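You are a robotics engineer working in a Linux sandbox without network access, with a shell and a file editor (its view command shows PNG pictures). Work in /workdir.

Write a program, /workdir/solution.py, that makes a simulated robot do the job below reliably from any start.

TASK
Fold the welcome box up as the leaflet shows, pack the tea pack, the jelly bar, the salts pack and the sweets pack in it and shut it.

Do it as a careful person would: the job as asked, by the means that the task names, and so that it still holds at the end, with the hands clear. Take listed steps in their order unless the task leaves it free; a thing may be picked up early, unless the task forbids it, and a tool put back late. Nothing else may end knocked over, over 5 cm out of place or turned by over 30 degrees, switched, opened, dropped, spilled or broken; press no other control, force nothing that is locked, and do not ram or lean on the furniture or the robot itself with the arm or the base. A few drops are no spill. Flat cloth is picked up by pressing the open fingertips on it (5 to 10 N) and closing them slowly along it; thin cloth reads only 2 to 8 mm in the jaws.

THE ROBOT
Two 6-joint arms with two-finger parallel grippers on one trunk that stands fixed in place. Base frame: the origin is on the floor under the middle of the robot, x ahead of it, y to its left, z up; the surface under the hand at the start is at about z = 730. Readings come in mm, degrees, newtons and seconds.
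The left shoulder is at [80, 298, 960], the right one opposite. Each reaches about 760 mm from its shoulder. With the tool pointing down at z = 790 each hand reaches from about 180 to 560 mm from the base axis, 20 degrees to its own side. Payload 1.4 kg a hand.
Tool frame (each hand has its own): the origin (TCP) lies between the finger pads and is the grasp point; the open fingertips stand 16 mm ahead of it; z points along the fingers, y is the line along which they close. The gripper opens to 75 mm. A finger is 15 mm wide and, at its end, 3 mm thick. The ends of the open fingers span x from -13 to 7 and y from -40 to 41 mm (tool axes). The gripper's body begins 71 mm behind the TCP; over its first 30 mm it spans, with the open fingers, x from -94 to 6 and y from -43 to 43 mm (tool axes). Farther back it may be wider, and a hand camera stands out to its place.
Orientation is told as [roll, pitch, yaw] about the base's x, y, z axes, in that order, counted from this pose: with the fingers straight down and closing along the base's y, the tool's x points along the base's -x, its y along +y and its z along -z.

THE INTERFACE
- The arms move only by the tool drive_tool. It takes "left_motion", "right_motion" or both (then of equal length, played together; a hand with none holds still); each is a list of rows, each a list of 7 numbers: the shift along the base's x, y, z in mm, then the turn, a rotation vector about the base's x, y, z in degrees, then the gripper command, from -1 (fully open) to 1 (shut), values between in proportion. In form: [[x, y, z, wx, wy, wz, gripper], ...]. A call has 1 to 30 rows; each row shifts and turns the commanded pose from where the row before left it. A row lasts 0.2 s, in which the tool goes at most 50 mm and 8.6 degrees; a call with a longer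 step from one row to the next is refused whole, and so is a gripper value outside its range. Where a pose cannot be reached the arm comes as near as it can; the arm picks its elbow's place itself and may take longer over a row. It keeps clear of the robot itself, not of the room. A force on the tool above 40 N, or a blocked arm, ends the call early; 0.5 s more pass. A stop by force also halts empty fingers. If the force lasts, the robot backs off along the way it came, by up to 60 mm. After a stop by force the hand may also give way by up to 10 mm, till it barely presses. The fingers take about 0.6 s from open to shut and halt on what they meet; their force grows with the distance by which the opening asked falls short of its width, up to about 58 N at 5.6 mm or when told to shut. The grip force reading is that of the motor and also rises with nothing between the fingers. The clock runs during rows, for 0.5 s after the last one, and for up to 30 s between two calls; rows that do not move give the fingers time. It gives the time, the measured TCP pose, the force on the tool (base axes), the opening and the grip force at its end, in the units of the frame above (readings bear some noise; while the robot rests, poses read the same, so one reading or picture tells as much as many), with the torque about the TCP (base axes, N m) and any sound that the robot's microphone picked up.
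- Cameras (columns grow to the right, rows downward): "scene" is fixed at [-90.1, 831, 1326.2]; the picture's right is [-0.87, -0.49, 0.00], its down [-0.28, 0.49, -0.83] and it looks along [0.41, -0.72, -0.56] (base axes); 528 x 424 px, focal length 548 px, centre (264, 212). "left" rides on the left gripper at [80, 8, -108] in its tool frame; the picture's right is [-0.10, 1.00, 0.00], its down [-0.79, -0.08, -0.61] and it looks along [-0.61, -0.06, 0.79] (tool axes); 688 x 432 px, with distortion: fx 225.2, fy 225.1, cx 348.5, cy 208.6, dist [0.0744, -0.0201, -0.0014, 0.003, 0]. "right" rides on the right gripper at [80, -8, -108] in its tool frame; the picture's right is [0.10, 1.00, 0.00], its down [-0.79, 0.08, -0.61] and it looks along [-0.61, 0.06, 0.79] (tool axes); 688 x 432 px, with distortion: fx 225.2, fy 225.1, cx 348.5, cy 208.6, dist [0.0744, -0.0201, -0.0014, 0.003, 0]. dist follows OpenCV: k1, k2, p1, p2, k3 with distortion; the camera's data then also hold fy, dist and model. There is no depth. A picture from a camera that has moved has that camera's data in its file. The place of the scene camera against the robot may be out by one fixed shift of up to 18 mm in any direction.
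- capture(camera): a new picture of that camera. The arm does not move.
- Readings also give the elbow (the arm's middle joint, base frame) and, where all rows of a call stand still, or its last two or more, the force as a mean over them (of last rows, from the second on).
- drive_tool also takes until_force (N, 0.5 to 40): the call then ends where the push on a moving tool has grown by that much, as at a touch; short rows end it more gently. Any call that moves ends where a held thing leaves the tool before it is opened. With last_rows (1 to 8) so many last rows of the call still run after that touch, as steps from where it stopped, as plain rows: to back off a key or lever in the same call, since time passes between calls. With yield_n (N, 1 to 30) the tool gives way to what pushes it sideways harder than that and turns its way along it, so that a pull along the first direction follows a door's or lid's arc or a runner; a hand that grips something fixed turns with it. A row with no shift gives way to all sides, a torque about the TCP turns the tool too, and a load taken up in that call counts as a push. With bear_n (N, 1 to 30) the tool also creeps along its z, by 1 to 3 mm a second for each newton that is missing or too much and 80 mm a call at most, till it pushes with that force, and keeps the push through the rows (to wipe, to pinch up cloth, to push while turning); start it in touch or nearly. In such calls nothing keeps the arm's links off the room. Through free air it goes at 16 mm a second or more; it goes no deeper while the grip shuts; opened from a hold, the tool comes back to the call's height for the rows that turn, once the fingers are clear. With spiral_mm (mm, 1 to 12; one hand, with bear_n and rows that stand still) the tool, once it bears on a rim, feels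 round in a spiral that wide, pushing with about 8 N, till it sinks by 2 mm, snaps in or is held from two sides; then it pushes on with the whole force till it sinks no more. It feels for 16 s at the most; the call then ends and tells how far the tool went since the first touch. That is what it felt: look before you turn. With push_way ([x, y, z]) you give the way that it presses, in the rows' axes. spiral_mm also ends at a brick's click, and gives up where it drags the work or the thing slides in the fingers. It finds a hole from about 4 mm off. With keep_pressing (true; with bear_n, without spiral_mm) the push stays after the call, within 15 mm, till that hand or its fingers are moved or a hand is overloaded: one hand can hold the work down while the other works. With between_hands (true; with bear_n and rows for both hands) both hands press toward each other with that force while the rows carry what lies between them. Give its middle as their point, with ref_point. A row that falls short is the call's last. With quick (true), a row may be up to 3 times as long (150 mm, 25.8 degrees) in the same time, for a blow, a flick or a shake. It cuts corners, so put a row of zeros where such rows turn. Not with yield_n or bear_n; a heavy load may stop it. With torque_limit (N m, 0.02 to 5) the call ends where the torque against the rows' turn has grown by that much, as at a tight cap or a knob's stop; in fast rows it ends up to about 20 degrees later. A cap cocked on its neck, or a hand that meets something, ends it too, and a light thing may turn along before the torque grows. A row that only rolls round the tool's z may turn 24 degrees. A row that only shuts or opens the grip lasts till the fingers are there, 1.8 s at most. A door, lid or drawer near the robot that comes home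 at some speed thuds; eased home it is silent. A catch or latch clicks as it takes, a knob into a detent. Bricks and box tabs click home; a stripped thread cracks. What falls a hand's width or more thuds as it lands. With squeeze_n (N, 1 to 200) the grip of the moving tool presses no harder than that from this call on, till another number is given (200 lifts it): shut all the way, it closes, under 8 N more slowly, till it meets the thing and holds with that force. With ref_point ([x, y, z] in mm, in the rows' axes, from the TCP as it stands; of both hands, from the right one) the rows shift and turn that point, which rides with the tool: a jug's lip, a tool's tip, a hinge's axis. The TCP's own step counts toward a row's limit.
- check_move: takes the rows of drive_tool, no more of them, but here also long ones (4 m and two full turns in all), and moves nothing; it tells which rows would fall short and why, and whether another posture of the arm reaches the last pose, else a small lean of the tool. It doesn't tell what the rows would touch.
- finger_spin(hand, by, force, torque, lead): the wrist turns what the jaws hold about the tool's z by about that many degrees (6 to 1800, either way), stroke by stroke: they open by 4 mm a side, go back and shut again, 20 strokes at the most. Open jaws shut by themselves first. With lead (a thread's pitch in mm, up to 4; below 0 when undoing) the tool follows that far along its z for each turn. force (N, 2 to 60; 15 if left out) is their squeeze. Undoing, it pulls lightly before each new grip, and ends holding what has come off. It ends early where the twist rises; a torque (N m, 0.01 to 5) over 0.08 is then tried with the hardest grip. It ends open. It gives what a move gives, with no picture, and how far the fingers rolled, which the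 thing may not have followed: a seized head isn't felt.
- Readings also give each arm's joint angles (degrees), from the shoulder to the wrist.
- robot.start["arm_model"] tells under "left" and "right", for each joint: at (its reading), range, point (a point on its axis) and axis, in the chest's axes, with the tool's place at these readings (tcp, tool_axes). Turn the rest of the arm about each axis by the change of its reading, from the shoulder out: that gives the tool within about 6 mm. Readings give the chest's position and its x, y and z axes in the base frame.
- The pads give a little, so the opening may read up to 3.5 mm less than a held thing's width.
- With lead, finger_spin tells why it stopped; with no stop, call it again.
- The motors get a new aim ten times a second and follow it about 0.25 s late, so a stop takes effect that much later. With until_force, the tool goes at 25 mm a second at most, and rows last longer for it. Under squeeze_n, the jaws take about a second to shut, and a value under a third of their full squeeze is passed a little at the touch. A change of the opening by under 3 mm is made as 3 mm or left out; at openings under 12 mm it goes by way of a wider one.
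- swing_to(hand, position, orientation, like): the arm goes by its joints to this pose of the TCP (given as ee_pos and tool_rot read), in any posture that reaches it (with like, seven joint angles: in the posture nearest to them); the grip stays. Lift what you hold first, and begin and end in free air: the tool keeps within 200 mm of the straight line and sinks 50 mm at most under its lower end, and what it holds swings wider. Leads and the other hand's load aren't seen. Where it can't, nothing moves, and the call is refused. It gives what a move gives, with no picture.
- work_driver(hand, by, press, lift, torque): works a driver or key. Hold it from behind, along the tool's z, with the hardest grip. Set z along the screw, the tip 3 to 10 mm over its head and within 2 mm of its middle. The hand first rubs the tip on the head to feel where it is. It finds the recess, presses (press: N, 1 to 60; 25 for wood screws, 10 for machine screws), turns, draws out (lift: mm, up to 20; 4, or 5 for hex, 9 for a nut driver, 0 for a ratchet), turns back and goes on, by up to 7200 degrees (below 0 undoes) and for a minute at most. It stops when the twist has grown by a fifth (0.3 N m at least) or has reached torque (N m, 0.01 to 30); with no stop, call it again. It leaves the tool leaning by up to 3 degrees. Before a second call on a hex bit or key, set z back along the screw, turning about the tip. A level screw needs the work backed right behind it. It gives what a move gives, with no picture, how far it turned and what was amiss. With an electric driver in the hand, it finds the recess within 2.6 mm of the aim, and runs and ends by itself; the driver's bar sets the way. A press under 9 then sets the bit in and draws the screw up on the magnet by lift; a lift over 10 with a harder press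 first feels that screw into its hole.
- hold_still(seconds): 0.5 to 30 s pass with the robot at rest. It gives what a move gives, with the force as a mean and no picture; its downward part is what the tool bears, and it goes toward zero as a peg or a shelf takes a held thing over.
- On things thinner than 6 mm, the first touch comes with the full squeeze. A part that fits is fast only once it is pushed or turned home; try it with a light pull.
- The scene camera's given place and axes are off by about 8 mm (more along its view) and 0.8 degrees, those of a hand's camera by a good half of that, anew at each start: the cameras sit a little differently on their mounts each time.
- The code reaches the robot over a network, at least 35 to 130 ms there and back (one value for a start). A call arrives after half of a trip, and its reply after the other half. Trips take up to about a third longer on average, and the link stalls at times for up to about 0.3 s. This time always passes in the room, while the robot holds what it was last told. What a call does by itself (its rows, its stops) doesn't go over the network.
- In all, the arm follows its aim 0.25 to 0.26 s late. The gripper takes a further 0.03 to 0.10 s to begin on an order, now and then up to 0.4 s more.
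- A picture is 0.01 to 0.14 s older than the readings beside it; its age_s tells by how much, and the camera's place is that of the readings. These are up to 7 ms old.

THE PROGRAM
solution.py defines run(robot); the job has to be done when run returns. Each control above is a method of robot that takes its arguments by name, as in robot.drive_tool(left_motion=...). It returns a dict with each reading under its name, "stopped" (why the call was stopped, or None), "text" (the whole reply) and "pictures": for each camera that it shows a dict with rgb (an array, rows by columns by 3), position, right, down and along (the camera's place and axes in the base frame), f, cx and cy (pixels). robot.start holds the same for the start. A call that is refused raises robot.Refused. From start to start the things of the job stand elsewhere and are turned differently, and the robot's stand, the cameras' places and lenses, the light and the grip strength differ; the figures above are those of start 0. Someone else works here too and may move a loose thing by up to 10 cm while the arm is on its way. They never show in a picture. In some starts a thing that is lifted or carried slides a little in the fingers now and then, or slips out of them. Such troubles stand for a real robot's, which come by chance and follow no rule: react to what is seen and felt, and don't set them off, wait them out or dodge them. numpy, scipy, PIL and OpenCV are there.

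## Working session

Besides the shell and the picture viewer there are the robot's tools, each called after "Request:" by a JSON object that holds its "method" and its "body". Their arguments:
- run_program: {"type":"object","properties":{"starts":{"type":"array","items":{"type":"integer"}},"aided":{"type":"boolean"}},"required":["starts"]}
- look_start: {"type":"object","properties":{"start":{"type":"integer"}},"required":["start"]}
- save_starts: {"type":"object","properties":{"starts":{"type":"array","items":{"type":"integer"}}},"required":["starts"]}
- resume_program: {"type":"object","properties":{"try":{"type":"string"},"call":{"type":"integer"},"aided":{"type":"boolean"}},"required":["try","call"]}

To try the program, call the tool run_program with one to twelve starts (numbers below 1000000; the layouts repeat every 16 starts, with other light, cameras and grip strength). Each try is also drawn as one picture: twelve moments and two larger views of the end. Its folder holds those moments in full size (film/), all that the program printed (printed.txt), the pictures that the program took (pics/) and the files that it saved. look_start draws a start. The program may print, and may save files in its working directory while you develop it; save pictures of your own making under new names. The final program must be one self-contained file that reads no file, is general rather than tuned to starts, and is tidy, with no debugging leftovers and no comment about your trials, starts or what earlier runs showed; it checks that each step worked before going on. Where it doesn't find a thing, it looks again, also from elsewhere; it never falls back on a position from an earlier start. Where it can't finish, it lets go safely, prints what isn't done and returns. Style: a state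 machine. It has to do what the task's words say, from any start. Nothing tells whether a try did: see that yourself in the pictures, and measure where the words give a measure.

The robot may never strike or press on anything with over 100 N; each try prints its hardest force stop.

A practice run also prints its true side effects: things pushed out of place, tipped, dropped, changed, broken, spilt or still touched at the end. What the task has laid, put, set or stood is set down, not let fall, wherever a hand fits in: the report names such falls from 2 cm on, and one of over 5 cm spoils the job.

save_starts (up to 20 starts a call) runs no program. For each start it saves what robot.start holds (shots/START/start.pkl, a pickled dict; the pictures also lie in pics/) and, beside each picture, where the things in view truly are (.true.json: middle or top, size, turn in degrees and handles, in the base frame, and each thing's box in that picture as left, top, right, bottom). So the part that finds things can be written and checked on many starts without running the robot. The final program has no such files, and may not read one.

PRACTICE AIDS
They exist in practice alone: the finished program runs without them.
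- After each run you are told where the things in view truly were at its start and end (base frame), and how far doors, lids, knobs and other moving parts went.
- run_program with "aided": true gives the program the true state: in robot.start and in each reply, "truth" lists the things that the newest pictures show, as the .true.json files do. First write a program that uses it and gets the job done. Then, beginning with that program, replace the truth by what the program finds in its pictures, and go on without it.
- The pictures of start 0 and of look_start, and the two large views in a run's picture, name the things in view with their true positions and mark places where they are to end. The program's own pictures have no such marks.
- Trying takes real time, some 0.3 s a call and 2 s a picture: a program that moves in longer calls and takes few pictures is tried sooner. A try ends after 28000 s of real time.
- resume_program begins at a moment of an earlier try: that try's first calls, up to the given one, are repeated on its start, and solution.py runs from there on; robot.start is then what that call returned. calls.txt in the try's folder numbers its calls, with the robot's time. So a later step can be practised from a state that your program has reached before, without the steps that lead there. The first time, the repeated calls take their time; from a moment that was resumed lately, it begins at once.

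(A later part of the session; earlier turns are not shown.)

```bash
cd /workdir; wc -l src/*.py; cat src/d_motion.py src/f_hold.py
```

```text
   122 src/a_geometry.py
   112 src/b_carton.py
   408 src/c_vision.py
   226 src/d_motion.py
    94 src/e_things.py
   105 src/f_hold.py
   136 src/g_walls.py
   199 src/h_sides.py
   135 src/i_packing.py
   138 src/j_lid.py
   405 src/k_job.py
  2080 total


# ----------------------------------------------------------------------------- moving

MIRROR = np.diag([1.0, -1.0, 1.0])
ROW_TIME, CALL_ROWS = 0.2, 30
TOUCH_SPEED = 40


class Goal:
    """Where a point of the tool (its anchor) truly is to be, and the force that it is to press with there."""

    def __init__(self, point, frame, width, anchor=TIP, push=(0, 0, 0)):
        self.point, self.frame, self.width = np.array(point, float), frame, width
        self.anchor, self.push = np.array(anchor, float), np.array(push, float)

    @property
    def tcp(self):
        return self.point - self.frame @ self.anchor

    def shifted(self, by=(0, 0, 0), width=None, push=(0, 0, 0)):
        return Goal(self.point + by, self.frame, self.width if width is None else width, self.anchor, push)


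class Hands:
    """Moves the arms to goals and keeps the belief up to date."""

    def __init__(self, robot):
        self.robot = robot
        self.arms = {side: Arm(side, robot.start) for side in SIDES}
        self.belief = Belief(self.arms)
        self.balance, self.clicks = {}, 0
        self.goal = {side: self.here(side) for side in SIDES}

    def here(self, side, anchor=TIP):
        tcp, frame = self.belief.true_pose(side)
        return Goal(tcp + frame @ anchor, frame, self.arms[side].told_width, anchor)

    def at(self, side, point, frame, width, finger=0, push=(0, 0, 0), anchor=TIP):
        """A goal in the carton's frame (z from the table), given for the left hand and mirrored for the right."""
        place, flip = self.belief.place, np.eye(3) if side == LEFT else MIRROR
        axes = turn(place[3] * Z) @ flip
        return Goal(place[:3] + axes @ point - CARD / 2 * Z, axes @ frame @ flip, width,
                    flip @ (anchor + finger * width / 2 * Y), axes @ push)

    def local(self, side, point):
        """The inverse of at, for a point."""
        place = self.belief.place
        return (point - place[:3] + CARD / 2 * Z) @ turn(place[3] * Z) * vec(1, side, 1)

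    def plan(self, side, goals, margin=0):
        """The poses that the arm has to be told for these goals, and the worst miss among them."""
        arm, poses, worst = self.arms[side], [], 0.0
        joints = arm.joints
        for goal in goals:
            true, miss = arm.solve(goal.tcp, goal.frame, joints)
            joints = true - self.belief.joint_error(side, true - self.belief.joint_error(side, true))
            _, _, axes, pivots = arm.chain(true)
            told = joints + np.cross(axes, goal.point - pivots) @ goal.push / STIFFNESS
            worst = max(worst, miss + 3 * np.abs(told - np.clip(told, *(arm.limits + (margin, -margin)).T)).max())
            poses.append((*arm.chain(told)[:2], goal.width))
        return poses, worst

    def reaches(self, side, *goals):
        """Whether the arm can go through these goals with its joints off their stops and clear of the trunk."""
        poses, miss = self.plan(side, goals, margin=3)
        cameras = [goal.tcp + goal.frame @ CAMERA for goal in goals]
        if miss > 1 or any(x < 200 and z < TABLE + 135 for x, _, z in cameras):
            return False
        rows = [[*(b[0] - a[0]), *turn_vector(b[1] @ a[1].T), -1] for a, b in pairwise([self.arms[side].told] + poses)]
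        return "every row is in reach" in self.robot.check_move(**{NAME[side] + "_motion": np.array(rows).tolist()})["text"]

    def move(self, paths, speed=180.0, spin=42.0, rest=0, persist=3, **options):
        """Play paths = {side: goal or goals} at one speed, or one for each goal; paths of equal length keep in step."""
        paths = {side: path if isinstance(path, list) else [path] for side, path in paths.items()}
        legs = {}
        for side, path in paths.items():
            poses, arm = self.plan(side, path)[0], self.arms[side]
            legs[side] = [(b[0] - a[0], turn_vector(b[1] @ a[1].T), a[2], b[2])
                          for a, b in zip([(*arm.told, arm.told_width)] + poses, poses)]
        counts = {side: [int(np.ceil(max(np.linalg.norm(leg[0]) / pace, np.linalg.norm(leg[1]) / spin,
                                         abs(leg[3] - leg[2]) / 125, 0.01) / ROW_TIME))
                         for leg, pace in zip(legs[side], np.broadcast_to(speed, len(legs[side])))] for side in paths}
        if len({len(path) for path in paths.values()}) == 1:
            counts = dict.fromkeys(paths, np.max(list(counts.values()), axis=0))
        rows = {side: [[*(shift / count), *(rotation / count), 1 - 2 * np.clip(width / OPEN, 0, 1)]
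                       for (shift, rotation, first, last), count in zip(legs[side], counts[side])
                       for width in np.linspace(first, last, count + 1)[1:]] for side in paths}
        length = max(map(len, rows.values())) + rest
        for side in paths:
            rows[side] += [[0.0] * 6 + rows[side][-1][6:]] * (length - len(rows[side]))
            self.goal[side] = paths[side][-1]
        for first in range(0, length, CALL_ROWS):
            if self.drive({side: rows[side][first:first + CALL_ROWS] for side in paths}, options):
                continue
            if not (self.let_slip and persist):
                raise Interrupted(self.stop or "a pose was out of reach")
            row = first + int(re.search(r"row (\d+)", self.let_slip).group(1))
            self.press_again([side for side in SIDES if side not in paths])
            left = {side: path[min(np.searchsorted(np.cumsum(counts[side]), row), len(path) - 1):]
                    for side, path in paths.items()}
            return self.move(left, np.min(speed), spin, rest, persist - 1, **options)

    def press_again(self, sides):
        """A stop takes the push off a hand that holds the carton down."""
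        for side in sides:
            goal = self.goal[side]
            if np.linalg.norm(goal.push) > 1:
                self.move({side: goal}, speed=100)

    def drive(self, rows, options):
        """One call of drive_tool; False if it was stopped or fell short."""
        motions = {NAME[side] + "_motion": np.array(rows[side], float).tolist() for side in rows}
        reply = self.note(self.robot.drive_tool(**motions, **options))
        self.stop = reply["stopped"]
        self.let_slip = reply["stopped"] if "left the tool" in (reply["stopped"] or "") else None
        short = "hand out of reach" in reply["text"]
        for side, arm in self.arms.items():
            for row in rows.get(side, []):
                arm.told = arm.told[0] + row[:3], turn(row[3:6]) @ arm.told[1]
                arm.told_width = (1 - row[6]) * OPEN / 2
            if self.stop:
                arm.told = arm.pose
        if short or self.stop and not self.let_slip:
            for side in rows:
                self.regain(side)
        return not (short or self.stop)

    def note(self, reply):
        for arm in self.arms.values():
            arm.read(reply)
        self.reply = reply
        self.clicks += str(reply.get("heard", "")).count("click")
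        return reply

    def wait(self, seconds):
        self.note(self.robot.hold_still(seconds=seconds))

    def regain(self, side):
        """After a stop the commanded pose is unknown: come free, and give the arm its pose anew."""
        arm = self.arms[side]
        if arm.width > 0.5 and not self.laden(side):
            arm.told_width = min(OPEN, arm.width + 45)
        rows = [[*(-step * arm.pose[1][:, 2]), 0, 0, 0, 1 - 2 * arm.told_width / OPEN] for step in (0, 0, 0, 10, 10)]
        self.note(self.robot.drive_tool(**{arm.name + "_motion": np.array(rows).tolist()}))
        arm.told = arm.pose
        try:
            self.note(self.robot.swing_to(hand=arm.name, position=self.reply[arm.name + "_ee_pos"],
                                          orientation=self.reply[arm.name + "_tool_rot"],
                                          like=self.reply[arm.name + "_joint angles"]))
        except self.robot.Refused:
            pass
        self.goal[side] = self.here(side)

    def laden(self, side):
        """Whether the fingers are shut on something as thick as a pack."""
        return self.arms[side].told_width < 1 and self.arms[side].width > 24

    def miss(self, side):
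        """Where the anchor of the latest goal truly is, from that goal."""
        return self.here(side, self.goal[side].anchor).point - self.goal[side].point

    def settle(self, side, tolerance=1.5):
        """Make up for what friction in the joints has left of the way."""
        goal, extra = self.goal[side], np.zeros(3)
        for _ in range(2):
            miss = self.miss(side)
            if np.linalg.norm(miss) < tolerance:
                break
            extra -= miss
            self.move({side: goal.shifted(extra)})
            self.goal[side] = goal

    def press_on(self, side, direction, tolerance=1.5):
        """Carry on until the anchor has got to its goal along this direction (carton's frame)."""
        goal, way, extra = self.goal[side], self.at(side, Z, TOOL_DOWN, 0, push=direction).push, 0
        for _ in range(2):
            short = -self.miss(side) @ way
            if short < tolerance:
                break
            extra += short
            self.move({side: goal.shifted(extra * way, push=goal.push)}, speed=60)
            self.goal[side] = goal

    def point(self, side):
        """Where the anchor of the latest goal is in the carton's frame."""
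        return self.local(side, self.here(side, self.goal[side].anchor).point)

    def picture(self, side):
        data = self.robot.capture(camera=NAME[side])["pictures"][NAME[side]]
        picture = Picture(data, side, self.balance.get(side))
        self.belief.aim(picture)
        return picture

    def look(self, side):
        """Take a picture and learn from it where the hand and the carton are; Interrupted if it isn't there."""
        picture, belief = self.picture(side), self.belief
        belief.loosen(1, 0.4)
        before = belief.state.copy(), belief.cov.copy()
        agree, total = belief.fit(picture)
        if total > 60 and agree < 0.25 * total and belief.outline_match(picture) < 0.5:
            belief.state, belief.cov = before
            if not belief.review([picture]):
                raise Interrupted("the carton isn't where it was")
        self.learn(picture)
        return picture

    def review(self, pictures, creases=(), places=None, needed=0.3):
        if not self.belief.review(pictures, creases, places, needed):
            return False
        for picture in pictures:
            self.learn(picture)
        return True

    def learn(self, picture):
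        """The fingertips tell how the camera sits on the hand, the carton's base tells its colour cast."""
        side, belief = picture.side, self.belief
        if self.arms[side].width > 40:
            belief.fit_fingertips(picture)
            belief.aim(picture)
        floor = np.array(list(product(range(-45, 46, 10), range(-75, 76, 10), [0])))
        floor = floor @ turn(belief.place[3] * Z).T + belief.place[:3]
        pixels = picture.project(floor[picture.shows(floor) & ~belief.behind_hands(picture, floor)])
        if side not in self.balance and len(pixels) > 30:
            gains = BROWN / np.median([sample(picture.raw[..., k], pixels) for k in range(3)], axis=1)
            self.balance[side] = gains / gains[1]


# ----------------------------------------------------------------------------- holding and dragging the carton

HOME = vec(364, 0, 0)
BASE_SPOTS = both_halves([(-10, 46)])
SIDE_SPOTS = both_halves([(-10, 185), (10, 180), (-10, 170)])
FLAT_SPOTS = SIDE_SPOTS + both_halves([(0, 120), (-85, 105), (-88, 45), (0, 70), (85, 110), (170, 60), (245, 40)])


def parked(hands, side, width=60):
    return hands.at(side, (-35, 240, 130), attitude(0, 5), width)


def beside(hands, side, width=0):
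    return hands.at(side, (-28, 185, 135), attitude(-80, 12), width)


def park(hands, *sides):
    hands.move({side: parked(hands, side) for side in sides})


def hold_down(hands, side, spot=(-15, 28), force=15, ahead=0, out=8, drift=0):
    """Press on the base with the shut fingers."""
    def pose(z, push=(0, 0, 0)):
        return hands.at(side, (*spot, z), attitude(-90, 25, ahead, out), 0, push=push)

    hands.move({side: [beside(hands, side), pose(110)]})
    hands.look(side)
    hands.move({side: pose(20)}, speed=130)
    hands.move({side: pose(-8)}, speed=TOUCH_SPEED)
    hands.move({side: pose(CARD, (0, drift, -force))}, speed=130)


def let_go(hands, side):
    goal = hands.goal[side]
    hands.move({side: [goal.shifted(), goal.shifted(105 * Z)]}, speed=120)
    hands.move({side: [beside(hands, side, 40), parked(hands, side)]})


def carry(hands, target, steps):
    """Move the believed carton step by step to target = (x, y, yaw), yielding the share of the way."""
    start = hands.belief.place[[0, 1, 3]]
    for share in np.arange(1, steps + 1) / steps:
        hands.belief.place[[0, 1, 3]] = start + (target - start) * share
        yield share


def slide(hands, target, spots, force=8):
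    """Press on two of these spots of the carton, as far apart as can be, and slide it toward target = (x, y, yaw)."""
    belief, start = hands.belief, hands.belief.place[[0, 1, 3]]
    twist = wrap(target[2] - start[2])
    twist = 0 if abs(twist) > 40 and np.linalg.norm(target[:2] - start[:2]) > 45 else np.clip(twist, -50, 50)
    end = vec(*target[:2], start[2] + twist)
    middle = (start + end) / 2

    def pose(side, place, z, hold):
        spot, yaw, pitch = hold
        frame = attitude(side * yaw + (place[2] - middle[2]) / 2, pitch, 0, side * (18 if spot in BASE_SPOTS else 8))
        return Goal(vec(*place[:2], TABLE + z) + turn(place[2] * Z) @ vec(*spot, 0), frame, 0)

    def dragging(side, place, hold):
        way = pose(side, end, 1, hold).point - pose(side, start, 1, hold).point
        return pose(side, place, 1, hold).shifted(push=force * (0.45 * way / max(np.linalg.norm(way), 5) - Z))

    def choose(side):
        outward = {spot: side * (turn(middle[2] * Z) @ vec(*spot, 0))[1] for spot in spots}
        for spot in sorted((spot for spot in spots if outward[spot] > 25), key=outward.get, reverse=True):
            for hold in ((spot, *way) for way in ((0, 22), (0, 8), (-15, 38), (-80, 20))):
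                path = [pose(side, start, 100, hold), pose(side, start, -15, hold), dragging(side, end, hold)]
                if hands.reaches(side, *path[:2]) and hands.reaches(side, path[0], path[2].shifted(-12 * X, push=path[2].push)):
                    return hold
        raise Trouble("the carton is out of reach")

    holds = {side: choose(side) for side in SIDES}
    hands.move({side: pose(side, start, 110, holds[side]) for side in SIDES})
    for side in SIDES:
        hands.look(side)
    start = belief.place[[0, 1, 3]]
    hands.move({side: pose(side, start, 22, holds[side]) for side in SIDES})
    hands.move({side: [pose(side, start, -12, holds[side]), pose(side, start, 1, holds[side]).shifted(push=-force * Z)]
                for side in SIDES}, speed=(TOUCH_SPEED, 80))
    first_miss, paths = {side: hands.miss(side) for side in SIDES}, {side: [] for side in SIDES}
    for _ in carry(hands, end, 3):
        for side in SIDES:
            paths[side].append(dragging(side, belief.place[[0, 1, 3]], holds[side]))
    hands.move(paths, speed=80, rest=1)
    ends = {side: paths[side][-1] for side in SIDES}
    lag = {side: (first_miss[side] - hands.miss(side)) * (1, 1, 0) for side in SIDES}
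    hands.move({side: ends[side].shifted(1.5 * lag[side], push=ends[side].push) for side in SIDES}, speed=80, rest=1)
    hands.move({side: [hands.here(side).shifted(), hands.here(side).shifted(110 * Z)] for side in SIDES}, speed=140)


def shove(hands, target):
    """Take the carton between both hands, by its locked side walls, and slide it to target = (x, y, yaw)."""
    def pose(side, off=0, z=24, push=0):
        return hands.at(side, (-2, BASE_Y + 3 + off, z), attitude(0, 22, 0, 35), 0, 0, -push * Y, MID)

    hands.move({side: pose(side, 70, 70) for side in SIDES})
    for side in SIDES:
        hands.look(side)
    hands.move({side: [pose(side, 20), pose(side), pose(side, push=3)] for side in SIDES}, speed=80)
    steps = [{side: pose(side, push=3) for side in SIDES} for _ in carry(hands, target, 3)]
    hands.move({side: [step[side] for step in steps] for side in SIDES}, speed=70, spin=20, rest=1)
    hands.move({side: [pose(side), pose(side, 70, 50)] for side in SIDES}, speed=100)
```

```bash
cd /workdir; cat src/k_job.py
```

```text
# ----------------------------------------------------------------------------- the job

class State(Enum):
    SURVEY = "finding the blank and the packs"
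    CLEAR = "clearing the packs from around the blank"
    ALIGN = "sliding the blank into reach"
    BACK_WALL = "folding up the back wall"
    FRONT_WALL = "folding up the front wall"
    EARS = "folding in the ears"
    SIDE_WALLS = "folding up the side walls"
    LOCK = "locking the side walls"
    PACK = "packing"
    WINGS = "folding the lid's wings"
    LID = "shutting the lid"
    DONE = "done"


SURVEY_VIEWS = ((400, 170, 200), 0), ((270, 340, 220), 0), ((450, 320, 190), -90), ((330, 150, 200), -90)
ANY_PLACE = list(product((340, 480), (-100, 40, 180), range(-180, 180, 30)))


class Job:
    """Each state looks at what is believed, does the next piece of its work, checks it and names the next state."""

    def __init__(self, robot):
        self.hands, self.packs = Hands(robot), all_packs()
        self.belief = self.hands.belief
        self.state, self.attempts = State.SURVEY, Counter()
        self.leaflet, self.flat_place = np.zeros((0, 2)), None
        self.locked, self.packed, self.doubled = [], [], False

    def run(self):
        try:
            while self.state is not State.DONE:
                self.step()
        except Trouble as trouble:
            self.withdraw()
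            states = list(State)
            print(f"Gave up: {trouble}. Not done:", "; ".join(state.value for state in states[states.index(self.state):-1]))

    def step(self):
        try:
            self.state = getattr(self, self.state.name.lower())()
        except (Interrupted, self.hands.robot.Refused) as reason:
            print(f"While {self.state.value}: {reason}")
            self.recover()

    def attempt(self, what, limit):
        self.attempts[what] += 1
        if self.attempts[what] > limit:
            raise Trouble(f"{self.state.value} didn't work")

    # -- looking

    def inspect(self, *creases):
        """With both hands clear, find the carton and these folds anew."""
        hands = self.hands
        for view in (parked, beside):
            hands.move({side: view(hands, side, 60) for side in SIDES})
            x, y, _, yaw = self.belief.place
            near = list(product(x + vec(-60, 0, 60), y + vec(-60, 0, 60), yaw + vec(-20, 0, 20)))
            if hands.review([hands.picture(side) for side in SIDES], creases, near):
                break
        else:
            if not hands.review(self.view_from(*SURVEY_VIEWS[1]), [*creases, "back", "front", "lid"], ANY_PLACE):
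                raise Trouble("the carton can't be made out")
        park(hands, *SIDES)

    def gauge_lid(self):
        """The angle of the nearly shut lid; from low at its side, each camera sees its far edge against the table."""
        hands = self.hands
        hands.move({side: hands.at(side, (-45, 185, 32), attitude(-40), 60) for side in SIDES})
        self.belief.expect("lid", 86, 4)
        self.belief.expect("tuck", 104, 0.5)
        for side in SIDES:
            hands.look(side)
        return self.angle("lid")

    def view_from(self, point, yaw):
        self.hands.move({side: Goal(point * vec(1, side, 1) + TABLE * Z, attitude(side * yaw), 0) for side in SIDES})
        return [self.hands.picture(side) for side in SIDES]

    def find_packs(self, packs):
        for view in SURVEY_VIEWS[1:]:
            if any(pack.place is None for pack in packs):
                pictures = self.view_from(*view)
                for pack in packs:
                    pack.spot(pictures)
        if any(pack.place is None for pack in packs):
            raise Trouble("a pack can't be found")

    def angle(self, crease):
        return self.belief.angle(crease)

    def others(self, pack):
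        return [other for other in self.packs if other is not pack and other.place is not None]

    def is_near(self, target, shift, twist):
        x, y, _, yaw = self.belief.place
        return np.hypot(x - target[0], y - target[1]) < shift and abs(wrap(yaw - target[2])) < twist

    def bring_to(self, target, shift=18, twist=7):
        """Slide the part-folded carton to where the hands can work on it."""
        hands = self.hands
        for _ in range(3):
            if self.is_near(target, shift, twist):
                break
            if len(self.locked) == 2:
                shove(hands, target)
            else:
                flat = [side for side in SIDES if self.angle(("outer", side)) < 10 > self.angle(("inner", side))]
                slide(hands, target, [spot for spot in SIDE_SPOTS if np.sign(spot[1]) in flat] + BASE_SPOTS)
            self.inspect()

    # -- going wrong

    def withdraw(self):
        """Set down what is carried, let go and bring both hands clear."""
        hands = self.hands
        for side in SIDES:
            for back in (25, 0):
                try:
                    width = hands.arms[side].width
                    if hands.laden(side) and self.state in (State.CLEAR, State.PACK):
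                        goal = hands.here(side, PAD)
                        hands.move({side: goal.shifted((TABLE + PACK_HEIGHT / 2 - goal.point[2]) * Z)}, speed=60, rest=1)
                    width = 0 if width < 0.5 else min(OPEN, width + (10 if self.state is State.PACK else 60))
                    goal = hands.here(side).shifted(width=width)
                    hands.move({side: goal}, rest=1, squeeze_n=200)
                    goal = goal.shifted(10 * Z - back * goal.frame[:, 2] + (25 - back) / 5 * X)
                    hands.move({side: [goal, goal.shifted(max(TABLE + 130 - goal.point[2], 10) * Z + side * 20 * Y)]}, speed=90)
                    break
                except (Interrupted, hands.robot.Refused):
                    continue

    def recover(self):
        self.attempt("recovery", 20)
        self.withdraw()
        self.count_clicks()
        try:
            if self.state in (State.SURVEY, State.CLEAR, State.ALIGN):
                self.state = State.SURVEY
            else:
                self.inspect(*self.loose_creases())
        except (Interrupted, self.hands.robot.Refused):
            self.recover()

    def loose_creases(self):
        """The folds that the present state may have changed."""
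        def pairs(*names):
            return [(name, side) for name in names for side in SIDES]

        if self.state is State.BACK_WALL:
            return ["back", *pairs("back ear", "wing")]
        if self.state in (State.FRONT_WALL, State.EARS):
            return ["back", "front", *pairs("front ear", "back ear", "wing")]
        if self.state in (State.SIDE_WALLS, State.LOCK):
            return ["back", "front", *(crease for crease in pairs("outer", "top", "inner") if crease[1] not in self.locked)]
        return ["lid", "tuck", *pairs("wing")]

    # -- the states

    def survey(self):
        self.attempt("survey", 6)
        found = False
        for pack in self.packs:
            pack.place, pack.doubt = None, np.inf
        for index, view in enumerate(SURVEY_VIEWS):
            if index > 1 and found and all(pack.doubt < 5 for pack in self.packs):
                break
            pictures = self.view_from(*view)
            self.belief.note_floor(pictures)
            if found:
                self.hands.review(pictures)
            else:
                self.belief.loosen(100, 90)
                found = self.hands.review(pictures, (), ANY_PLACE, needed=0.5)
            self.leaflet = np.vstack([self.leaflet, *map(leaflet_points, pictures)])
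            for pack in self.packs:
                pack.spot(pictures, pack.doubt)
        if not found:
            return State.SURVEY
        near = self.leaflet[np.abs(self.leaflet[:, 1]) < 295]
        room = np.min(near[:, 0] - np.sqrt(295 ** 2 - near[:, 1] ** 2), initial=380)
        self.flat_place = vec(np.clip(room, 300, 358), 0, 4)
        return State.CLEAR

    def swept(self):
        """Points of the table that the blank passes over, or where the hands work."""
        outline, start = np.vstack([EDGE_POINT[::3], *OUTLINES]), self.belief.place[[0, 1, 3]]
        shift, twist = self.flat_place[:2] - start[:2], wrap(self.flat_place[2] - start[2])
        shares = [(share, share * (abs(twist) <= 30)) for share in np.linspace(0, 1, 6)] + [(1, share) for share in np.linspace(0, 1, 12)]
        points = [(outline @ turn((start[2] + turned * twist) * Z).T)[:, :2] + start[:2] + shifted * shift for shifted, turned in shares]
        return np.vstack(points + [np.array(list(product(range(190, 531, 20), range(-250, 251, 20))))])

    def clear(self):
        self.find_packs(self.packs)
        blocked = self.swept()
        for pack in self.packs:
            if pack.distance(blocked) < 22:
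                self.attempt(("clear", pack.name), 5)
                set_aside(self.hands, pack, self.others(pack), np.vstack([blocked, self.leaflet]))
                return State.CLEAR
        return State.ALIGN

    def align(self):
        hands = self.hands
        if not self.is_near(self.flat_place, 16, 6):
            self.attempt("align", 9)
            hands.move({side: hands.here(side).shifted(max(TABLE + 110 - hands.here(side).point[2], 0) * Z) for side in SIDES})
            slide(hands, self.flat_place, FLAT_SPOTS)
            x, y, _, yaw = self.belief.place
            near = list(product(x + vec(-50, 0, 50), y + vec(-50, 0, 50), yaw + vec(-30, 0, 30)))
            return State.ALIGN if hands.review(self.view_from((340, 170, 180), 0), (), near, 0.45) else State.SURVEY
        for point, frame in (((0, 130, 150), attitude()), ((0, 135, 70), attitude(-90, 0, 0, 15)), ((10, 95, 50), attitude(0, 25, 0, 20))):
            point += max(350 - self.belief.place[0], 0) * X
            hands.move({side: hands.at(side, point, frame, OPEN) for side in SIDES})
            for side in SIDES:
                hands.look(side)
        park(hands, *SIDES)
        return State.BACK_WALL

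    def working_hand(self, what):
        return LEFT if self.attempts[what] in (3, 4) else RIGHT

    def back_wall(self):
        hands, wall = self.hands, self.angle("back")
        if wall > 66:
            return State.FRONT_WALL
        self.attempt("back wall", 5)
        side = self.working_hand("back wall")
        if wall < 22:
            x = max(self.flat_place[0] - 30 * (1 - self.attempts["back wall"] % 2), 300)
            self.bring_to(vec(x, 0, -4 * side), 20, 10)
            lift_by_ear(hands, side, BACK, 44)
            wall, ear = 42, 33
        else:
            ear = self.angle(("back ear", side))
            pinch_ear(hands, side, BACK, wall, ear)
        bend_over(hands, side, BACK, wall, ear, vec(395, 0, -18 * side), vec(393, 0, 16))
        self.inspect("back", ("back ear", side), ("wing", side))
        return State.BACK_WALL

    def front_wall(self):
        hands, wall = self.hands, self.angle("front")
        if wall > 68:
            return State.EARS
        self.attempt("front wall", 6)
        side = RIGHT
        if wall < 30:
            self.bring_to(vec(394, 0, 18), 18, 6)
            tip_up_front(hands, side)
        else:
            self.bring_to(vec(408, 0, -3), 22, 9)
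            wall, ear = wall + 8, self.angle(("front ear", side))
            pinch_ear(hands, side, FRONT, wall, ear)
            bend_over(hands, side, FRONT, wall, ear, vec(365, 0, -12), vec(355, 0, 4))
        self.inspect("front", "back", ("front ear", side))
        return State.FRONT_WALL

    def ears(self):
        hands = self.hands
        for side in (RIGHT, LEFT):
            ends = [end for end in (BACK, FRONT) if self.angle((EAR_NAME[end], side)) < 62]
            if ends:
                self.attempt(("ears", side), 4)
                self.bring_to(HOME)
                hold_down(hands, -side)
                hands.look(side)
                for end in ends:
                    fold_ear(hands, side, end)
                park(hands, side)
                let_go(hands, -side)
                self.inspect("back", "front", *((name, side) for name in EAR_NAME.values()))
                return State.EARS
        return State.SIDE_WALLS

    def side_walls(self):
        hands = self.hands
        for side in (LEFT, RIGHT):
            if self.angle(("outer", side)) < 22:
                self.attempt(("side wall", side), 4)
                self.bring_to(HOME, 22, 9)
                hold_down(hands, -side, out=4)
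                raise_side(hands, side)
                park(hands, side)
                let_go(hands, -side)
                self.inspect(("outer", side), "back", "front")
                return State.SIDE_WALLS
        return State.LOCK

    def lock(self):
        hands = self.hands
        if len(self.locked) == 2:
            return State.PACK
        side = self.side_to_lock
        self.bring_to(HOME + 6 * X, 25, 11)
        self.attempt(("lock", side), 6)
        if self.angle(("outer", side)) > 80 and self.doubled:
            grip_side_wall(hands, side, 30, 14)
            stroke_down(hands, side, 16, 23, 30)
        else:
            self.hold_for_locking(-side)
            hands.look(side)
            if self.angle(("outer", side)) < 22:
                raise_side(hands, side)
            hands.clicks = 0
            self.doubled = roll_side(hands, side) and pinch_flat(hands, side)
            if self.doubled:
                for crease, angle in (("outer", 90), ("top", 84), ("inner", 96)):
                    self.belief.expect((crease, side), angle, 3)
                stroke_down(hands, side, 12, 18, 24)
            release_pinch(hands, -side)
        self.count_clicks()
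        release_pinch(hands, side)
        self.inspect(*self.loose_creases())
        return State.LOCK

    @property
    def side_to_lock(self):
        return LEFT if self.locked else RIGHT

    def hold_for_locking(self, side):
        """The ears are low enough to be covered only while the front and back walls stand upright."""
        if self.locked:
            clamp_side_wall(self.hands, side)
        elif self.angle("front") > 77 and self.angle("back") > 72:
            stand_back(self.hands, side)
        else:
            stand_front(self.hands, -side)
            stand_back(self.hands, side)
            release_front(self.hands, -side)

    def count_clicks(self):
        """A side wall is locked once both of its tabs have clicked."""
        if self.state is State.LOCK and self.hands.clicks >= 2:
            for crease in ("outer", "top", "inner", "front ear", "back ear"):
                self.belief.expect((crease, self.side_to_lock), 90, 1)
            self.locked.append(self.side_to_lock)
            self.hands.clicks, self.doubled = 0, False

    def pack(self):
        hands = self.hands
        if len(self.packed) == len(self.packs):
            return State.WINGS
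        pack = self.packs[len(self.packed)]
        if pack.place is None and lies_inside(hands, pack):
            self.packed.append(pack)
            park(hands, pack.side)
            return State.PACK
        self.attempt(("pack", pack.name), 7)
        if not self.packed:
            self.bring_to(LID_PLACE, 20, 8)
        if pack.place is None:
            park(hands, *SIDES)
            self.find_packs([pack])
            park(hands, *SIDES)
        grip = pick(hands, pack, self.others(pack), [STOW_PITCH])
        if grip is None:
            set_aside(hands, pack, self.others(pack), np.vstack([self.belief.place[:2], self.leaflet]))
        else:
            stow(hands, pack, grip)
        return State.PACK

    def wings(self):
        hands, wings = self.hands, [("wing", side) for side in SIDES]
        least = min(map(self.angle, wings))
        if least > 87 and self.angle("tuck") > 52:
            return State.LID
        self.attempt("wings", 8)
        self.bring_to(LID_PLACE, 26, 10)
        if least < 40:
            roll_wings(hands)
        elif least <= 87:
            flatten_wings(hands, 164 + 2 * max(self.attempts["wings"] - 2, 0))
        else:
            fold_tuck(hands, RIGHT)
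        self.inspect("lid", "tuck", *wings)
        return State.WINGS

    def lid(self):
        hands, side = self.hands, RIGHT
        if self.angle("lid") > 68 and self.gauge_lid() > 86.5:
            return State.DONE
        self.attempt("lid", 5)
        if self.angle("lid") > 68:
            hands.move({side: [over_lid(hands, side), on_lid(hands, side, self.angle("lid"), off=25)]})
            tucked = True
        else:
            self.bring_to(LID_PLACE, 26, 10)
            hands.move({side: over_lid(hands, side)})
            tucked = lead_tuck_in(hands, side)
        if tucked:
            press_lid(hands, side)
        leave_lid(hands, side)
        self.belief.expect("lid", 88 if tucked else 45, 6)
        self.belief.expect("tuck", 92 if tucked else 64, 6)
        self.inspect("lid", "tuck")
        return State.LID


def run(robot):
    Job(robot).run()
```

```bash
cd /workdir; cat src/g_walls.py src/h_sides.py
```

```text
# ----------------------------------------------------------------------------- front wall, back wall and ears

WALL_NAME = {FRONT: "front", BACK: "back"}
EAR_NAME = {FRONT: "front ear", BACK: "back ear"}


def at_edge(hands, side, edge, width, inward, z, pitch, lean, push=0, press=0, yaw=0, anchor=TIP):
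    """The outer finger at the edge of a flat panel, pushing inward and pressing down."""
    point = vec(edge[0] + TIP[0] - anchor[0], edge[1] - inward, z)
    return hands.at(side, point, attitude(yaw, pitch, 0, lean), width, 1, (0, -push, -press), anchor)


def pry_up(hands, side, edge, width, push):
    """Lift a cut edge off the table with the heel of a finger, then slip the finger's tip under it.

    The edge slides off the heel if it is lifted far, so heights count from where the table is felt; that is returned.
    """
    def heel(inward, z, pitch=-6, push=0, press=0, yaw=-10):
        return at_edge(hands, side, edge, width, inward, floor + z, pitch, 5, push, press, yaw, HEEL)

    floor = 0
    hands.move({side: heel(-40, 95, 5)})
    for _ in range(3):
        hands.move({side: heel(-10, 30)})
        hands.look(side)
        hands.move({side: [heel(-10, 0), heel(-9, 0, press=3)]}, speed=TOUCH_SPEED)
        floor = np.clip(hands.point(side)[2] + 1, -5, 4)
        hands.move({side: heel(1, 0, -6, push, 2)}, speed=60, rest=1)
        hands.press_on(side, -Y, 0.5)
        floor = np.clip(hands.point(side)[2] + 1, -5, 4)
        hands.move({side: heel(1, 0, -6, push, 0.5)})
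        hands.move({side: [heel(0, 2, -6, push), heel(0, 6, 10, push), heel(0, 7.5, 25, push)]}, speed=60)
        if hands.point(side)[1] > edge[1] - 18:
            tip = at_edge(hands, side, edge, width, 0, floor, 25, 8, push, 1.5, 4)
            hands.move({side: [heel(0, 7.5, 25, push, yaw=4), tip]}, speed=60)
        if hands.point(side)[1] > edge[1] - 20:
            return floor
        hands.move({side: hands.here(side).shifted(25 * Z)})
    raise Interrupted("the finger doesn't catch the edge")


def wall_axes(end, angle):
    """Directions up a wall and away from its inner face."""
    return vec(end * cosd(angle), 0, sind(angle)), vec(-end * sind(angle), 0, cosd(angle))


def on_ear(hands, side, end, wall, ear, slant, width=0, sense=1, back=0, press=0, lift=0, finger=0, spot=(30, 17)):
    """The fingers on either face of an ear, slanting from its tip toward its wall's top."""
    up, inward = wall_axes(end, wall)
    along = Y * cosd(ear) + inward * sind(ear)
    z, x = -(cosd(slant) * along + sind(slant) * up), sense * (sind(slant) * along - cosd(slant) * up)
    point = vec(BASE_X * end, 90.5, CARD / 2) + spot[0] * up + spot[1] * along - back * z
    return hands.at(side, point, np.array([x, np.cross(z, x), z]).T, width, finger, lift * inward - press * Z, MID)


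def lift_by_ear(hands, side, end, slant):
    """Pinch the ear of a flat wall and lift that wall to 42 degrees, while the other hand holds the base."""
    hold_down(hands, -side, *(((-30, 35), 17, -10, 10, 1.5) if end == BACK else ((-25, 35), 17, 0, 10)))
    edge, first_slant = (67 if end == BACK else -91, 140.5), 0 if end == BACK else 25
    floor = min(pry_up(hands, side, edge, 60, 5), 0)
    keys = (3, 1, 15, 30, 3, 0.5), (15, 3, 5 + first_slant / 3, 57, 2), (27, 4, first_slant, 57, 1)
    hands.move({side: [at_edge(hands, side, edge, 60, inward, floor + z, *more) for inward, z, *more in keys]}, speed=70)

    def pose(wall, width, **more):
        return on_ear(hands, side, end, wall, 33, np.interp(wall, (0, 42), (first_slant, slant)), width, end, **more)

    hands.move({side: [pose(0, width, finger=end) for width in (45, 30, 15, 4)]}, speed=25, rest=1)
    hands.move({side: [pose(wall, 4, lift=0.5 + wall / 13) for wall in (10, 20, 30, 42)]}, speed=60, rest=2)
    hands.move({side: [pose(42, 0, lift=3.5), pose(42, 0)]}, speed=60)
    let_go(hands, -side)
    hands.move({-side: parked(hands, -side).shifted(-side * 45 * Y)})


def pinch_ear(hands, side, end, wall, ear):
    """Pinch the ear of a wall that is part way up."""
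    hands.move({side: on_ear(hands, side, end, wall, ear, 44, 50, back=70)})
    hands.look(side)
    hands.move({side: on_ear(hands, side, end, wall, ear, 44, 50)}, speed=80)
    hands.move({side: [on_ear(hands, side, end, wall, ear, 44, width) for width in (30, 15, 0)]}, rest=1)


def bend_over(hands, side, end, wall, ear, bend_place, rest_place):
    """Bend a wall by its pinched ear as far as it goes, so that it springs back to about upright."""
    def pose(wall, ear=-3, **more):
        return on_ear(hands, side, end, wall, ear, 44, **more)

    for share in carry(hands, bend_place, 3):
        hands.move({side: pose(wall + (100 - wall) * share, np.interp(share, (0, 0.7), (ear, -4)), press=1.5 * share)},
                   speed=80, spin=30)
    hands.move({side: [pose(angle, press=np.interp(angle, (90, 150), (1, 3))) for angle in (113, 126, 139, 152)]},
               speed=80, spin=30)
    hands.wait(4)
    hands.move({side: [pose(angle) for angle in (135, 117, 100)]}, spin=35)
    hands.move({side: [pose(100 - 18 * share) for share in carry(hands, rest_place, 2)]}, speed=80, spin=30)
    hands.move({side: [pose(82, width=30), pose(82, width=30, back=60)]})
    hands.belief.expect(WALL_NAME[end], 80, 7)


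def tip_up_front(hands, side):
    """Bend the flat front wall far enough for its ear to be pinched the other way round."""
    def pose(wall, **more):
        return on_ear(hands, side, FRONT, wall, 33, 37, sense=FRONT, **more)

    lift_by_ear(hands, side, FRONT, 37)
    hands.move({side: [pose(42 + 44 * share, press=1.5 * share) for share in carry(hands, vec(385, 0, 0), 3)]},
               speed=70, spin=30)
    hands.wait(3)
    hands.move({side: [pose(86 - 38 * share) for share in carry(hands, vec(408, 0, 0), 3)]}, spin=30)
    hands.move({side: [pose(48, width=30), pose(48, width=30, back=50)]})
    hands.belief.expect("front", 50, 7)
    hands.belief.expect(("front ear", side), 15, 7)


def fold_ear(hands, side, end, top=146):
    """Sweep an ear inward with the shut fingers, well past square."""
    up, inward = wall_axes(end, hands.belief.angle(WALL_NAME[end]))

    def pose(ear, push=0, above=0, radius=38):
        along, ahead = Y * cosd(ear) + inward * sind(ear), inward * cosd(ear) - Y * sind(ear)
        point = vec(BASE_X * end, 90.5, CARD / 2 + above) + 27 * up + radius * along
        if end == BACK:
            frame = attitude(0, np.interp(ear, (0, 90), (28, 34)), 0, np.interp(ear, (20, 140), (46, 18)))
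            return hands.at(side, point - (3 + 4 * abs(cosd(ear))) * ahead, frame, 0, 0, push * ahead, MID)
        frame = attitude(-90, np.interp(ear, (45, 100), (45, 40)), np.interp(ear, (0, 140), (-10, 14)))
        return hands.at(side, point - 4 * ahead, frame, 0, 0, push * ahead, HEEL)

    hands.move({side: pose(-15, 0, 45, 95)})
    hands.move({side: [pose(-20, 0, 8, 70), pose(-25, 0, 4)]}, speed=80)
    hands.move({side: [pose(ear, 0.3 + ear / 75) for ear in np.linspace(0, top, 9)]}, speed=70)
    hands.press_on(side, inward * cosd(top) - Y * sind(top))
    hands.wait(2)
    away = pose(66, 0, 35, 55).shifted(35 * side * turn(hands.belief.place[3] * Z)[:, 1])
    hands.move({side: [pose(ear) for ear in (119, 93, 66)] + [away]}, speed=100)
    hands.belief.expect((EAR_NAME[end], side), 81, 7)


# ----------------------------------------------------------------------------- side walls

def under_side(hands, side, angle, push=0, out=0):
    """The outer finger on the outside of a side wall."""
    ahead = vec(0, -sind(angle), cosd(angle))
    point = vec(-15, BASE_Y + 48 * cosd(angle) + out, 48 * sind(angle)) - 1.5 * ahead
    return hands.at(side, point, attitude(0, 25, 0, np.interp(angle, (25, 90), (54, 30))), 70, 1, push * ahead)


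def push_side_up(hands, side):
    """Get a finger under a side wall and push it upright."""
    edge = (-15, 209)
    if hands.belief.angle(("outer", side)) < 7:
        pry_up(hands, side, edge, 70, 4.5)
        keys = (0, 3, 25, 28, 3.5), (6, 5, 25, 54, 2), (45, 6, 25, 54, 1)
    else:
        keys = (-26, 70, 25, 54), (-16, 25, 25, 54), (-11, 7, 25, 54), (45, 7, 25, 54)
    hands.move({side: [at_edge(hands, side, edge, 70, *key) for key in keys]}, speed=70)
    hands.move({side: [under_side(hands, side, angle, 0.5 + angle / 50) for angle in np.linspace(15, 85, 5)]},
               speed=70, rest=2)


def raise_side(hands, side):
    """Bend a side wall up; it springs back to about 35 degrees."""
    push_side_up(hands, side)
    away = under_side(hands, side, 30, out=85).shifted(70 * Z)
    hands.move({side: [under_side(hands, side, *key) for key in ((55,), (35,), (30, 0, 60))] + [away]}, speed=110)
    hands.belief.expect(("outer", side), 35, 7)


def stand_front(hands, side):
    """With one finger pressing on the base, close the other against the front wall till that is upright."""
    def pose(x, z, width, press=0):
        return hands.at(side, (x, 55, z), attitude(-90, 22, 4), width, 1, (0.2 * press, 0, -press))

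    def clear_of_wall(width):
        return min(-4, width - 9 - BASE_X - WALL * cosd(hands.belief.angle("front")))

    hands.move({side: [beside(hands, side, OPEN), pose(clear_of_wall(OPEN), 110, OPEN)]})
    hands.look(side)
    x = clear_of_wall(hands.arms[side].width)
    hands.move({side: pose(x, 72, OPEN)}, speed=110)
    hands.settle(side, 2.5)
    hands.move({side: pose(x, 20, OPEN)}, speed=110)
    if np.linalg.norm(hands.miss(side)) > 14:
        raise Interrupted("the hand doesn't get down into the carton")
    hands.move({side: pose(x + 3, -8, OPEN)}, speed=TOUCH_SPEED)
    hands.move({side: pose(x + 3, CARD, OPEN, 15)}, speed=130)
    hands.belief.loosen(5, 1)
    hands.belief.expect("front", hands.belief.angle("front"), 4)
    hands.look(side)
    for _ in range(2):
        x = hands.point(side)[0]
        if hands.arms[side].width > x + BASE_X + 0.5:
            hands.move({side: pose(x, CARD, x + BASE_X - 1.5, 15)}, speed=20, rest=2)
    hands.belief.expect("front", 87, 3)


def stand_back(hands, side):
    """Pinch the back ear, pull its wall upright and press the carton down by it, bearing toward its middle."""
    def pose(wall, width=0, ear=84, above=0, press=0, inside=0):
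        up, inward = wall_axes(BACK, wall)
        point = vec(BASE_X, 90.5 - inside, above) + 20 * up + 30 * (Y * cosd(ear) + inward * sind(ear))
        return hands.at(side, point, attitude(0, wall - 47), width, 0, (0.2 * press, 0, -press), MID - inside * Y)

    wall = hands.belief.angle("back")
    hands.move({side: pose(wall, 36, above=60).shifted(-25 * X)})
    hands.look(side)
    wall = hands.belief.angle("back")
    hands.move({side: [pose(wall, 36, above=30), pose(wall, 36)]}, speed=80)
    hands.move({side: pose(wall, 0, 88)}, rest=3, squeeze_n=200)
    if not 0.4 < hands.arms[side].width < 4:
        raise Interrupted("the back ear isn't in the fingers")
    hands.move({side: [pose(angle, 0, 90, press=(angle - 55) / 10) for angle in np.linspace(wall, 88, 4)[1:]]}, speed=50)
    hands.move({side: pose(88, 0, 90, press=18, inside=40)}, speed=110)
    hands.belief.expect("back", 88, 2)
    hands.belief.expect(("back ear", side), 90, 2)


def release_front(hands, side):
    goal = hands.goal[side]
    hands.move({side: hands.here(side, goal.anchor)}, speed=100)
    spot = hands.point(side)
    hands.move({side: [hands.at(side, spot + vec(-4, 0, z), attitude(-90, 22, 4), 72, 1) for z in (8, 110)]}, speed=120)
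    hands.move({side: [beside(hands, side, 70), parked(hands, side)]})
    hands.belief.expect("front", 82, 3)


def release_pinch(hands, side):
    """Take the push off, then open and lift."""
    goal = hands.goal[side].shifted((hands.miss(side)[2] + 1) * Z)
    hands.move({side: goal}, speed=100)
    width = 36 if hands.arms[side].width < 8 else OPEN
    hands.move({side: goal.shifted(width=width)}, rest=1, squeeze_n=200)
    hands.move({side: goal.shifted(90 * Z - 20 * X, width=width)}, speed=100)
    park(hands, side)


def on_side_wall(hands, side, z, width=0, press=0):
    return hands.at(side, (0, 90.5, z), attitude(0, 29), width, push=(0.2 * press, 0, -press))


def roll_side(hands, side):
    """The inner finger rolls the inner wall over the ears, while the outer finger backs the outer wall.

    The first of the two creases gives first if the finger presses close to it. It can be bent
    past square only while the outer wall leans away from the ears.
    """
    def way(angle):
        return vec(cosd(angle), sind(angle))

    def on_inner_wall(outer, top, inner, radius, off=1):
        return (vec(BASE_Y, CARD / 2) + WALL * way(outer) + 5 * way(outer + top)
                + radius * way(outer + top + inner) + off * way(outer + top + inner - 90))

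    def pose(point, lean, width, push=(0, 0), pitch=29, x=2):
        return hands.at(side, (x, *point), attitude(0, pitch, 0, lean), width, -1, (0, *push))

    def key(outer, top, inner, radius, lean, push, inward=0, gap=1.5, width=None):
        point = on_inner_wall(outer, top, inner, radius)
        if width is None:
            width = (gap - (point - (BASE_Y, CARD / 2)) @ way(outer - 90)) / sind(outer + lean)
        return pose(point, lean, width, push * way(outer + top + inner + 90) - (inward, 0))

    def measure(outer, top, inner):
        for crease, angle, spread in (("outer", outer, 2), ("top", top, 12), ("inner", inner, 2),
                                      ("front ear", 90, 2), ("back ear", 90, 2)):
            hands.belief.expect((crease, side), angle, spread)
        hands.belief.loosen(2, 1.5)
        hands.look(side)
        return hands.belief.angle(("top", side))

    if hands.belief.angle(("top", side)) + hands.belief.angle(("inner", side)) > 45:
        push_side_up(hands, side)
        keys = [(86, 20, 50, 16, 34, 0, 2), (80, 42, 60, 14, 30, 1, 1), (68, 68, 62, 15, 32, 5, 0),
                (58, 92, 60, 17, 36, 5.5, -0.5), (74, 70, 58, 20, 28, 2, 1), (90, 65, 58, 24, 16, 2, 2)]
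    else:
        hands.move({side: [pose((215, 100), 55, 30, pitch=15, x=0), pose((190, 42), 58, 0, pitch=15, x=0)]})
        hands.move({side: pose(on_inner_wall(36, 0, 0, 19, 14), 58, 0, pitch=20, x=0)}, speed=100)
        hands.move({side: [key(51, 0, 0, 15, 52, 0.3, width=0), key(68, 2, 2, 15, 40, 0.7, width=0),
                           key(74, 2, 2, 15, 34, 0.7, width=30), key(88, 5, 4, 15, 32, 1.6, width=30)]}, speed=70)
        top, push = measure(87, 3, 3), 4.2
        for _ in range(8):
            aim = min(top + 14, 63)
            hands.move({side: key(90, aim, 10, 16 + aim / 30, 30 - aim / 12, push, 0, 0, 30)}, speed=50, rest=1)
            before, top = top, measure(90, aim - 3, 11)
            push += 0.8 * (top < before + 8)
            if top > 50:
                break
        keys = [(90, 66, 10, 18, 26, push, 0.3, 5), (78, 78, 10, 19, 30, 4, -0.3, 3), (66, 92, 11, 20, 34, 4, -0.7),
                (58, 102, 11, 20, 36, 4, -0.8), (74, 82, 7, 22, 30, 2.5, 0.3), (90, 70, 8, 24, 26, 2.5, 1),
                (90, 88, 14, 26, 24, 3.8, 0.8), (90, 90, 35, 28, 16, 3.5, 0.5)]
    for step in keys + [(90, 88, 55, 28, 7, 2.8), (90, 88, 72, 28, 0, 2), (90, 88, 84, 28, 0, 1)]:
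        hands.move({side: key(*step)}, speed=50)
        if hands.arms[side].force[2] > 13:
            return False
    return True


def pinch_flat(hands, side):
    """Pinch the doubled wall flat; False if it isn't between the fingers."""
    hands.move({side: on_side_wall(hands, side, 26)}, rest=5, squeeze_n=14)
    for _ in range(2):
        if hands.arms[side].width > 7.5:
            hands.move({side: [on_side_wall(hands, side, z, 18) for z in (hands.point(side)[2], 14)]}, speed=60)
            hands.move({side: on_side_wall(hands, side, 14)}, rest=4, squeeze_n=38)
    return 3.5 < hands.arms[side].width < 7.5


def stroke_down(hands, side, *squeezes):
    """Stroke the pinched inner wall down until its tabs click into their slots."""
    for squeeze in squeezes:
        if hands.clicks >= 2:
            break
        if hands.point(side)[2] < 25:
            hands.move({side: [on_side_wall(hands, side, z, 8) for z in (hands.point(side)[2], 32)]}, speed=60)
        hands.move({side: on_side_wall(hands, side, 30)}, rest=3, squeeze_n=squeeze)
        for z, press in ((26, 0.9 * squeeze), (16, min(1.2 * squeeze, 27))):
            if hands.clicks < 2:
                hands.move({side: on_side_wall(hands, side, z, 0, press)}, speed=60, rest=1)
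        hands.move({side: on_side_wall(hands, side, hands.point(side)[2] + 2, 0, 6)}, speed=100)
    return hands.clicks >= 2


def grip_side_wall(hands, side, z, squeeze):
    """Take a doubled wall from above."""
    hands.move({side: on_side_wall(hands, side, 95, 50)})
    hands.look(side)
    hands.move({side: on_side_wall(hands, side, z, 40)}, speed=90)
    hands.move({side: on_side_wall(hands, side, z)}, rest=3, squeeze_n=squeeze)


def clamp_side_wall(hands, side):
    """Hold the carton down by a locked side wall."""
    grip_side_wall(hands, side, 22, 40)
    hands.move({side: on_side_wall(hands, side, hands.point(side)[2], 0, 14)}, speed=80)
```

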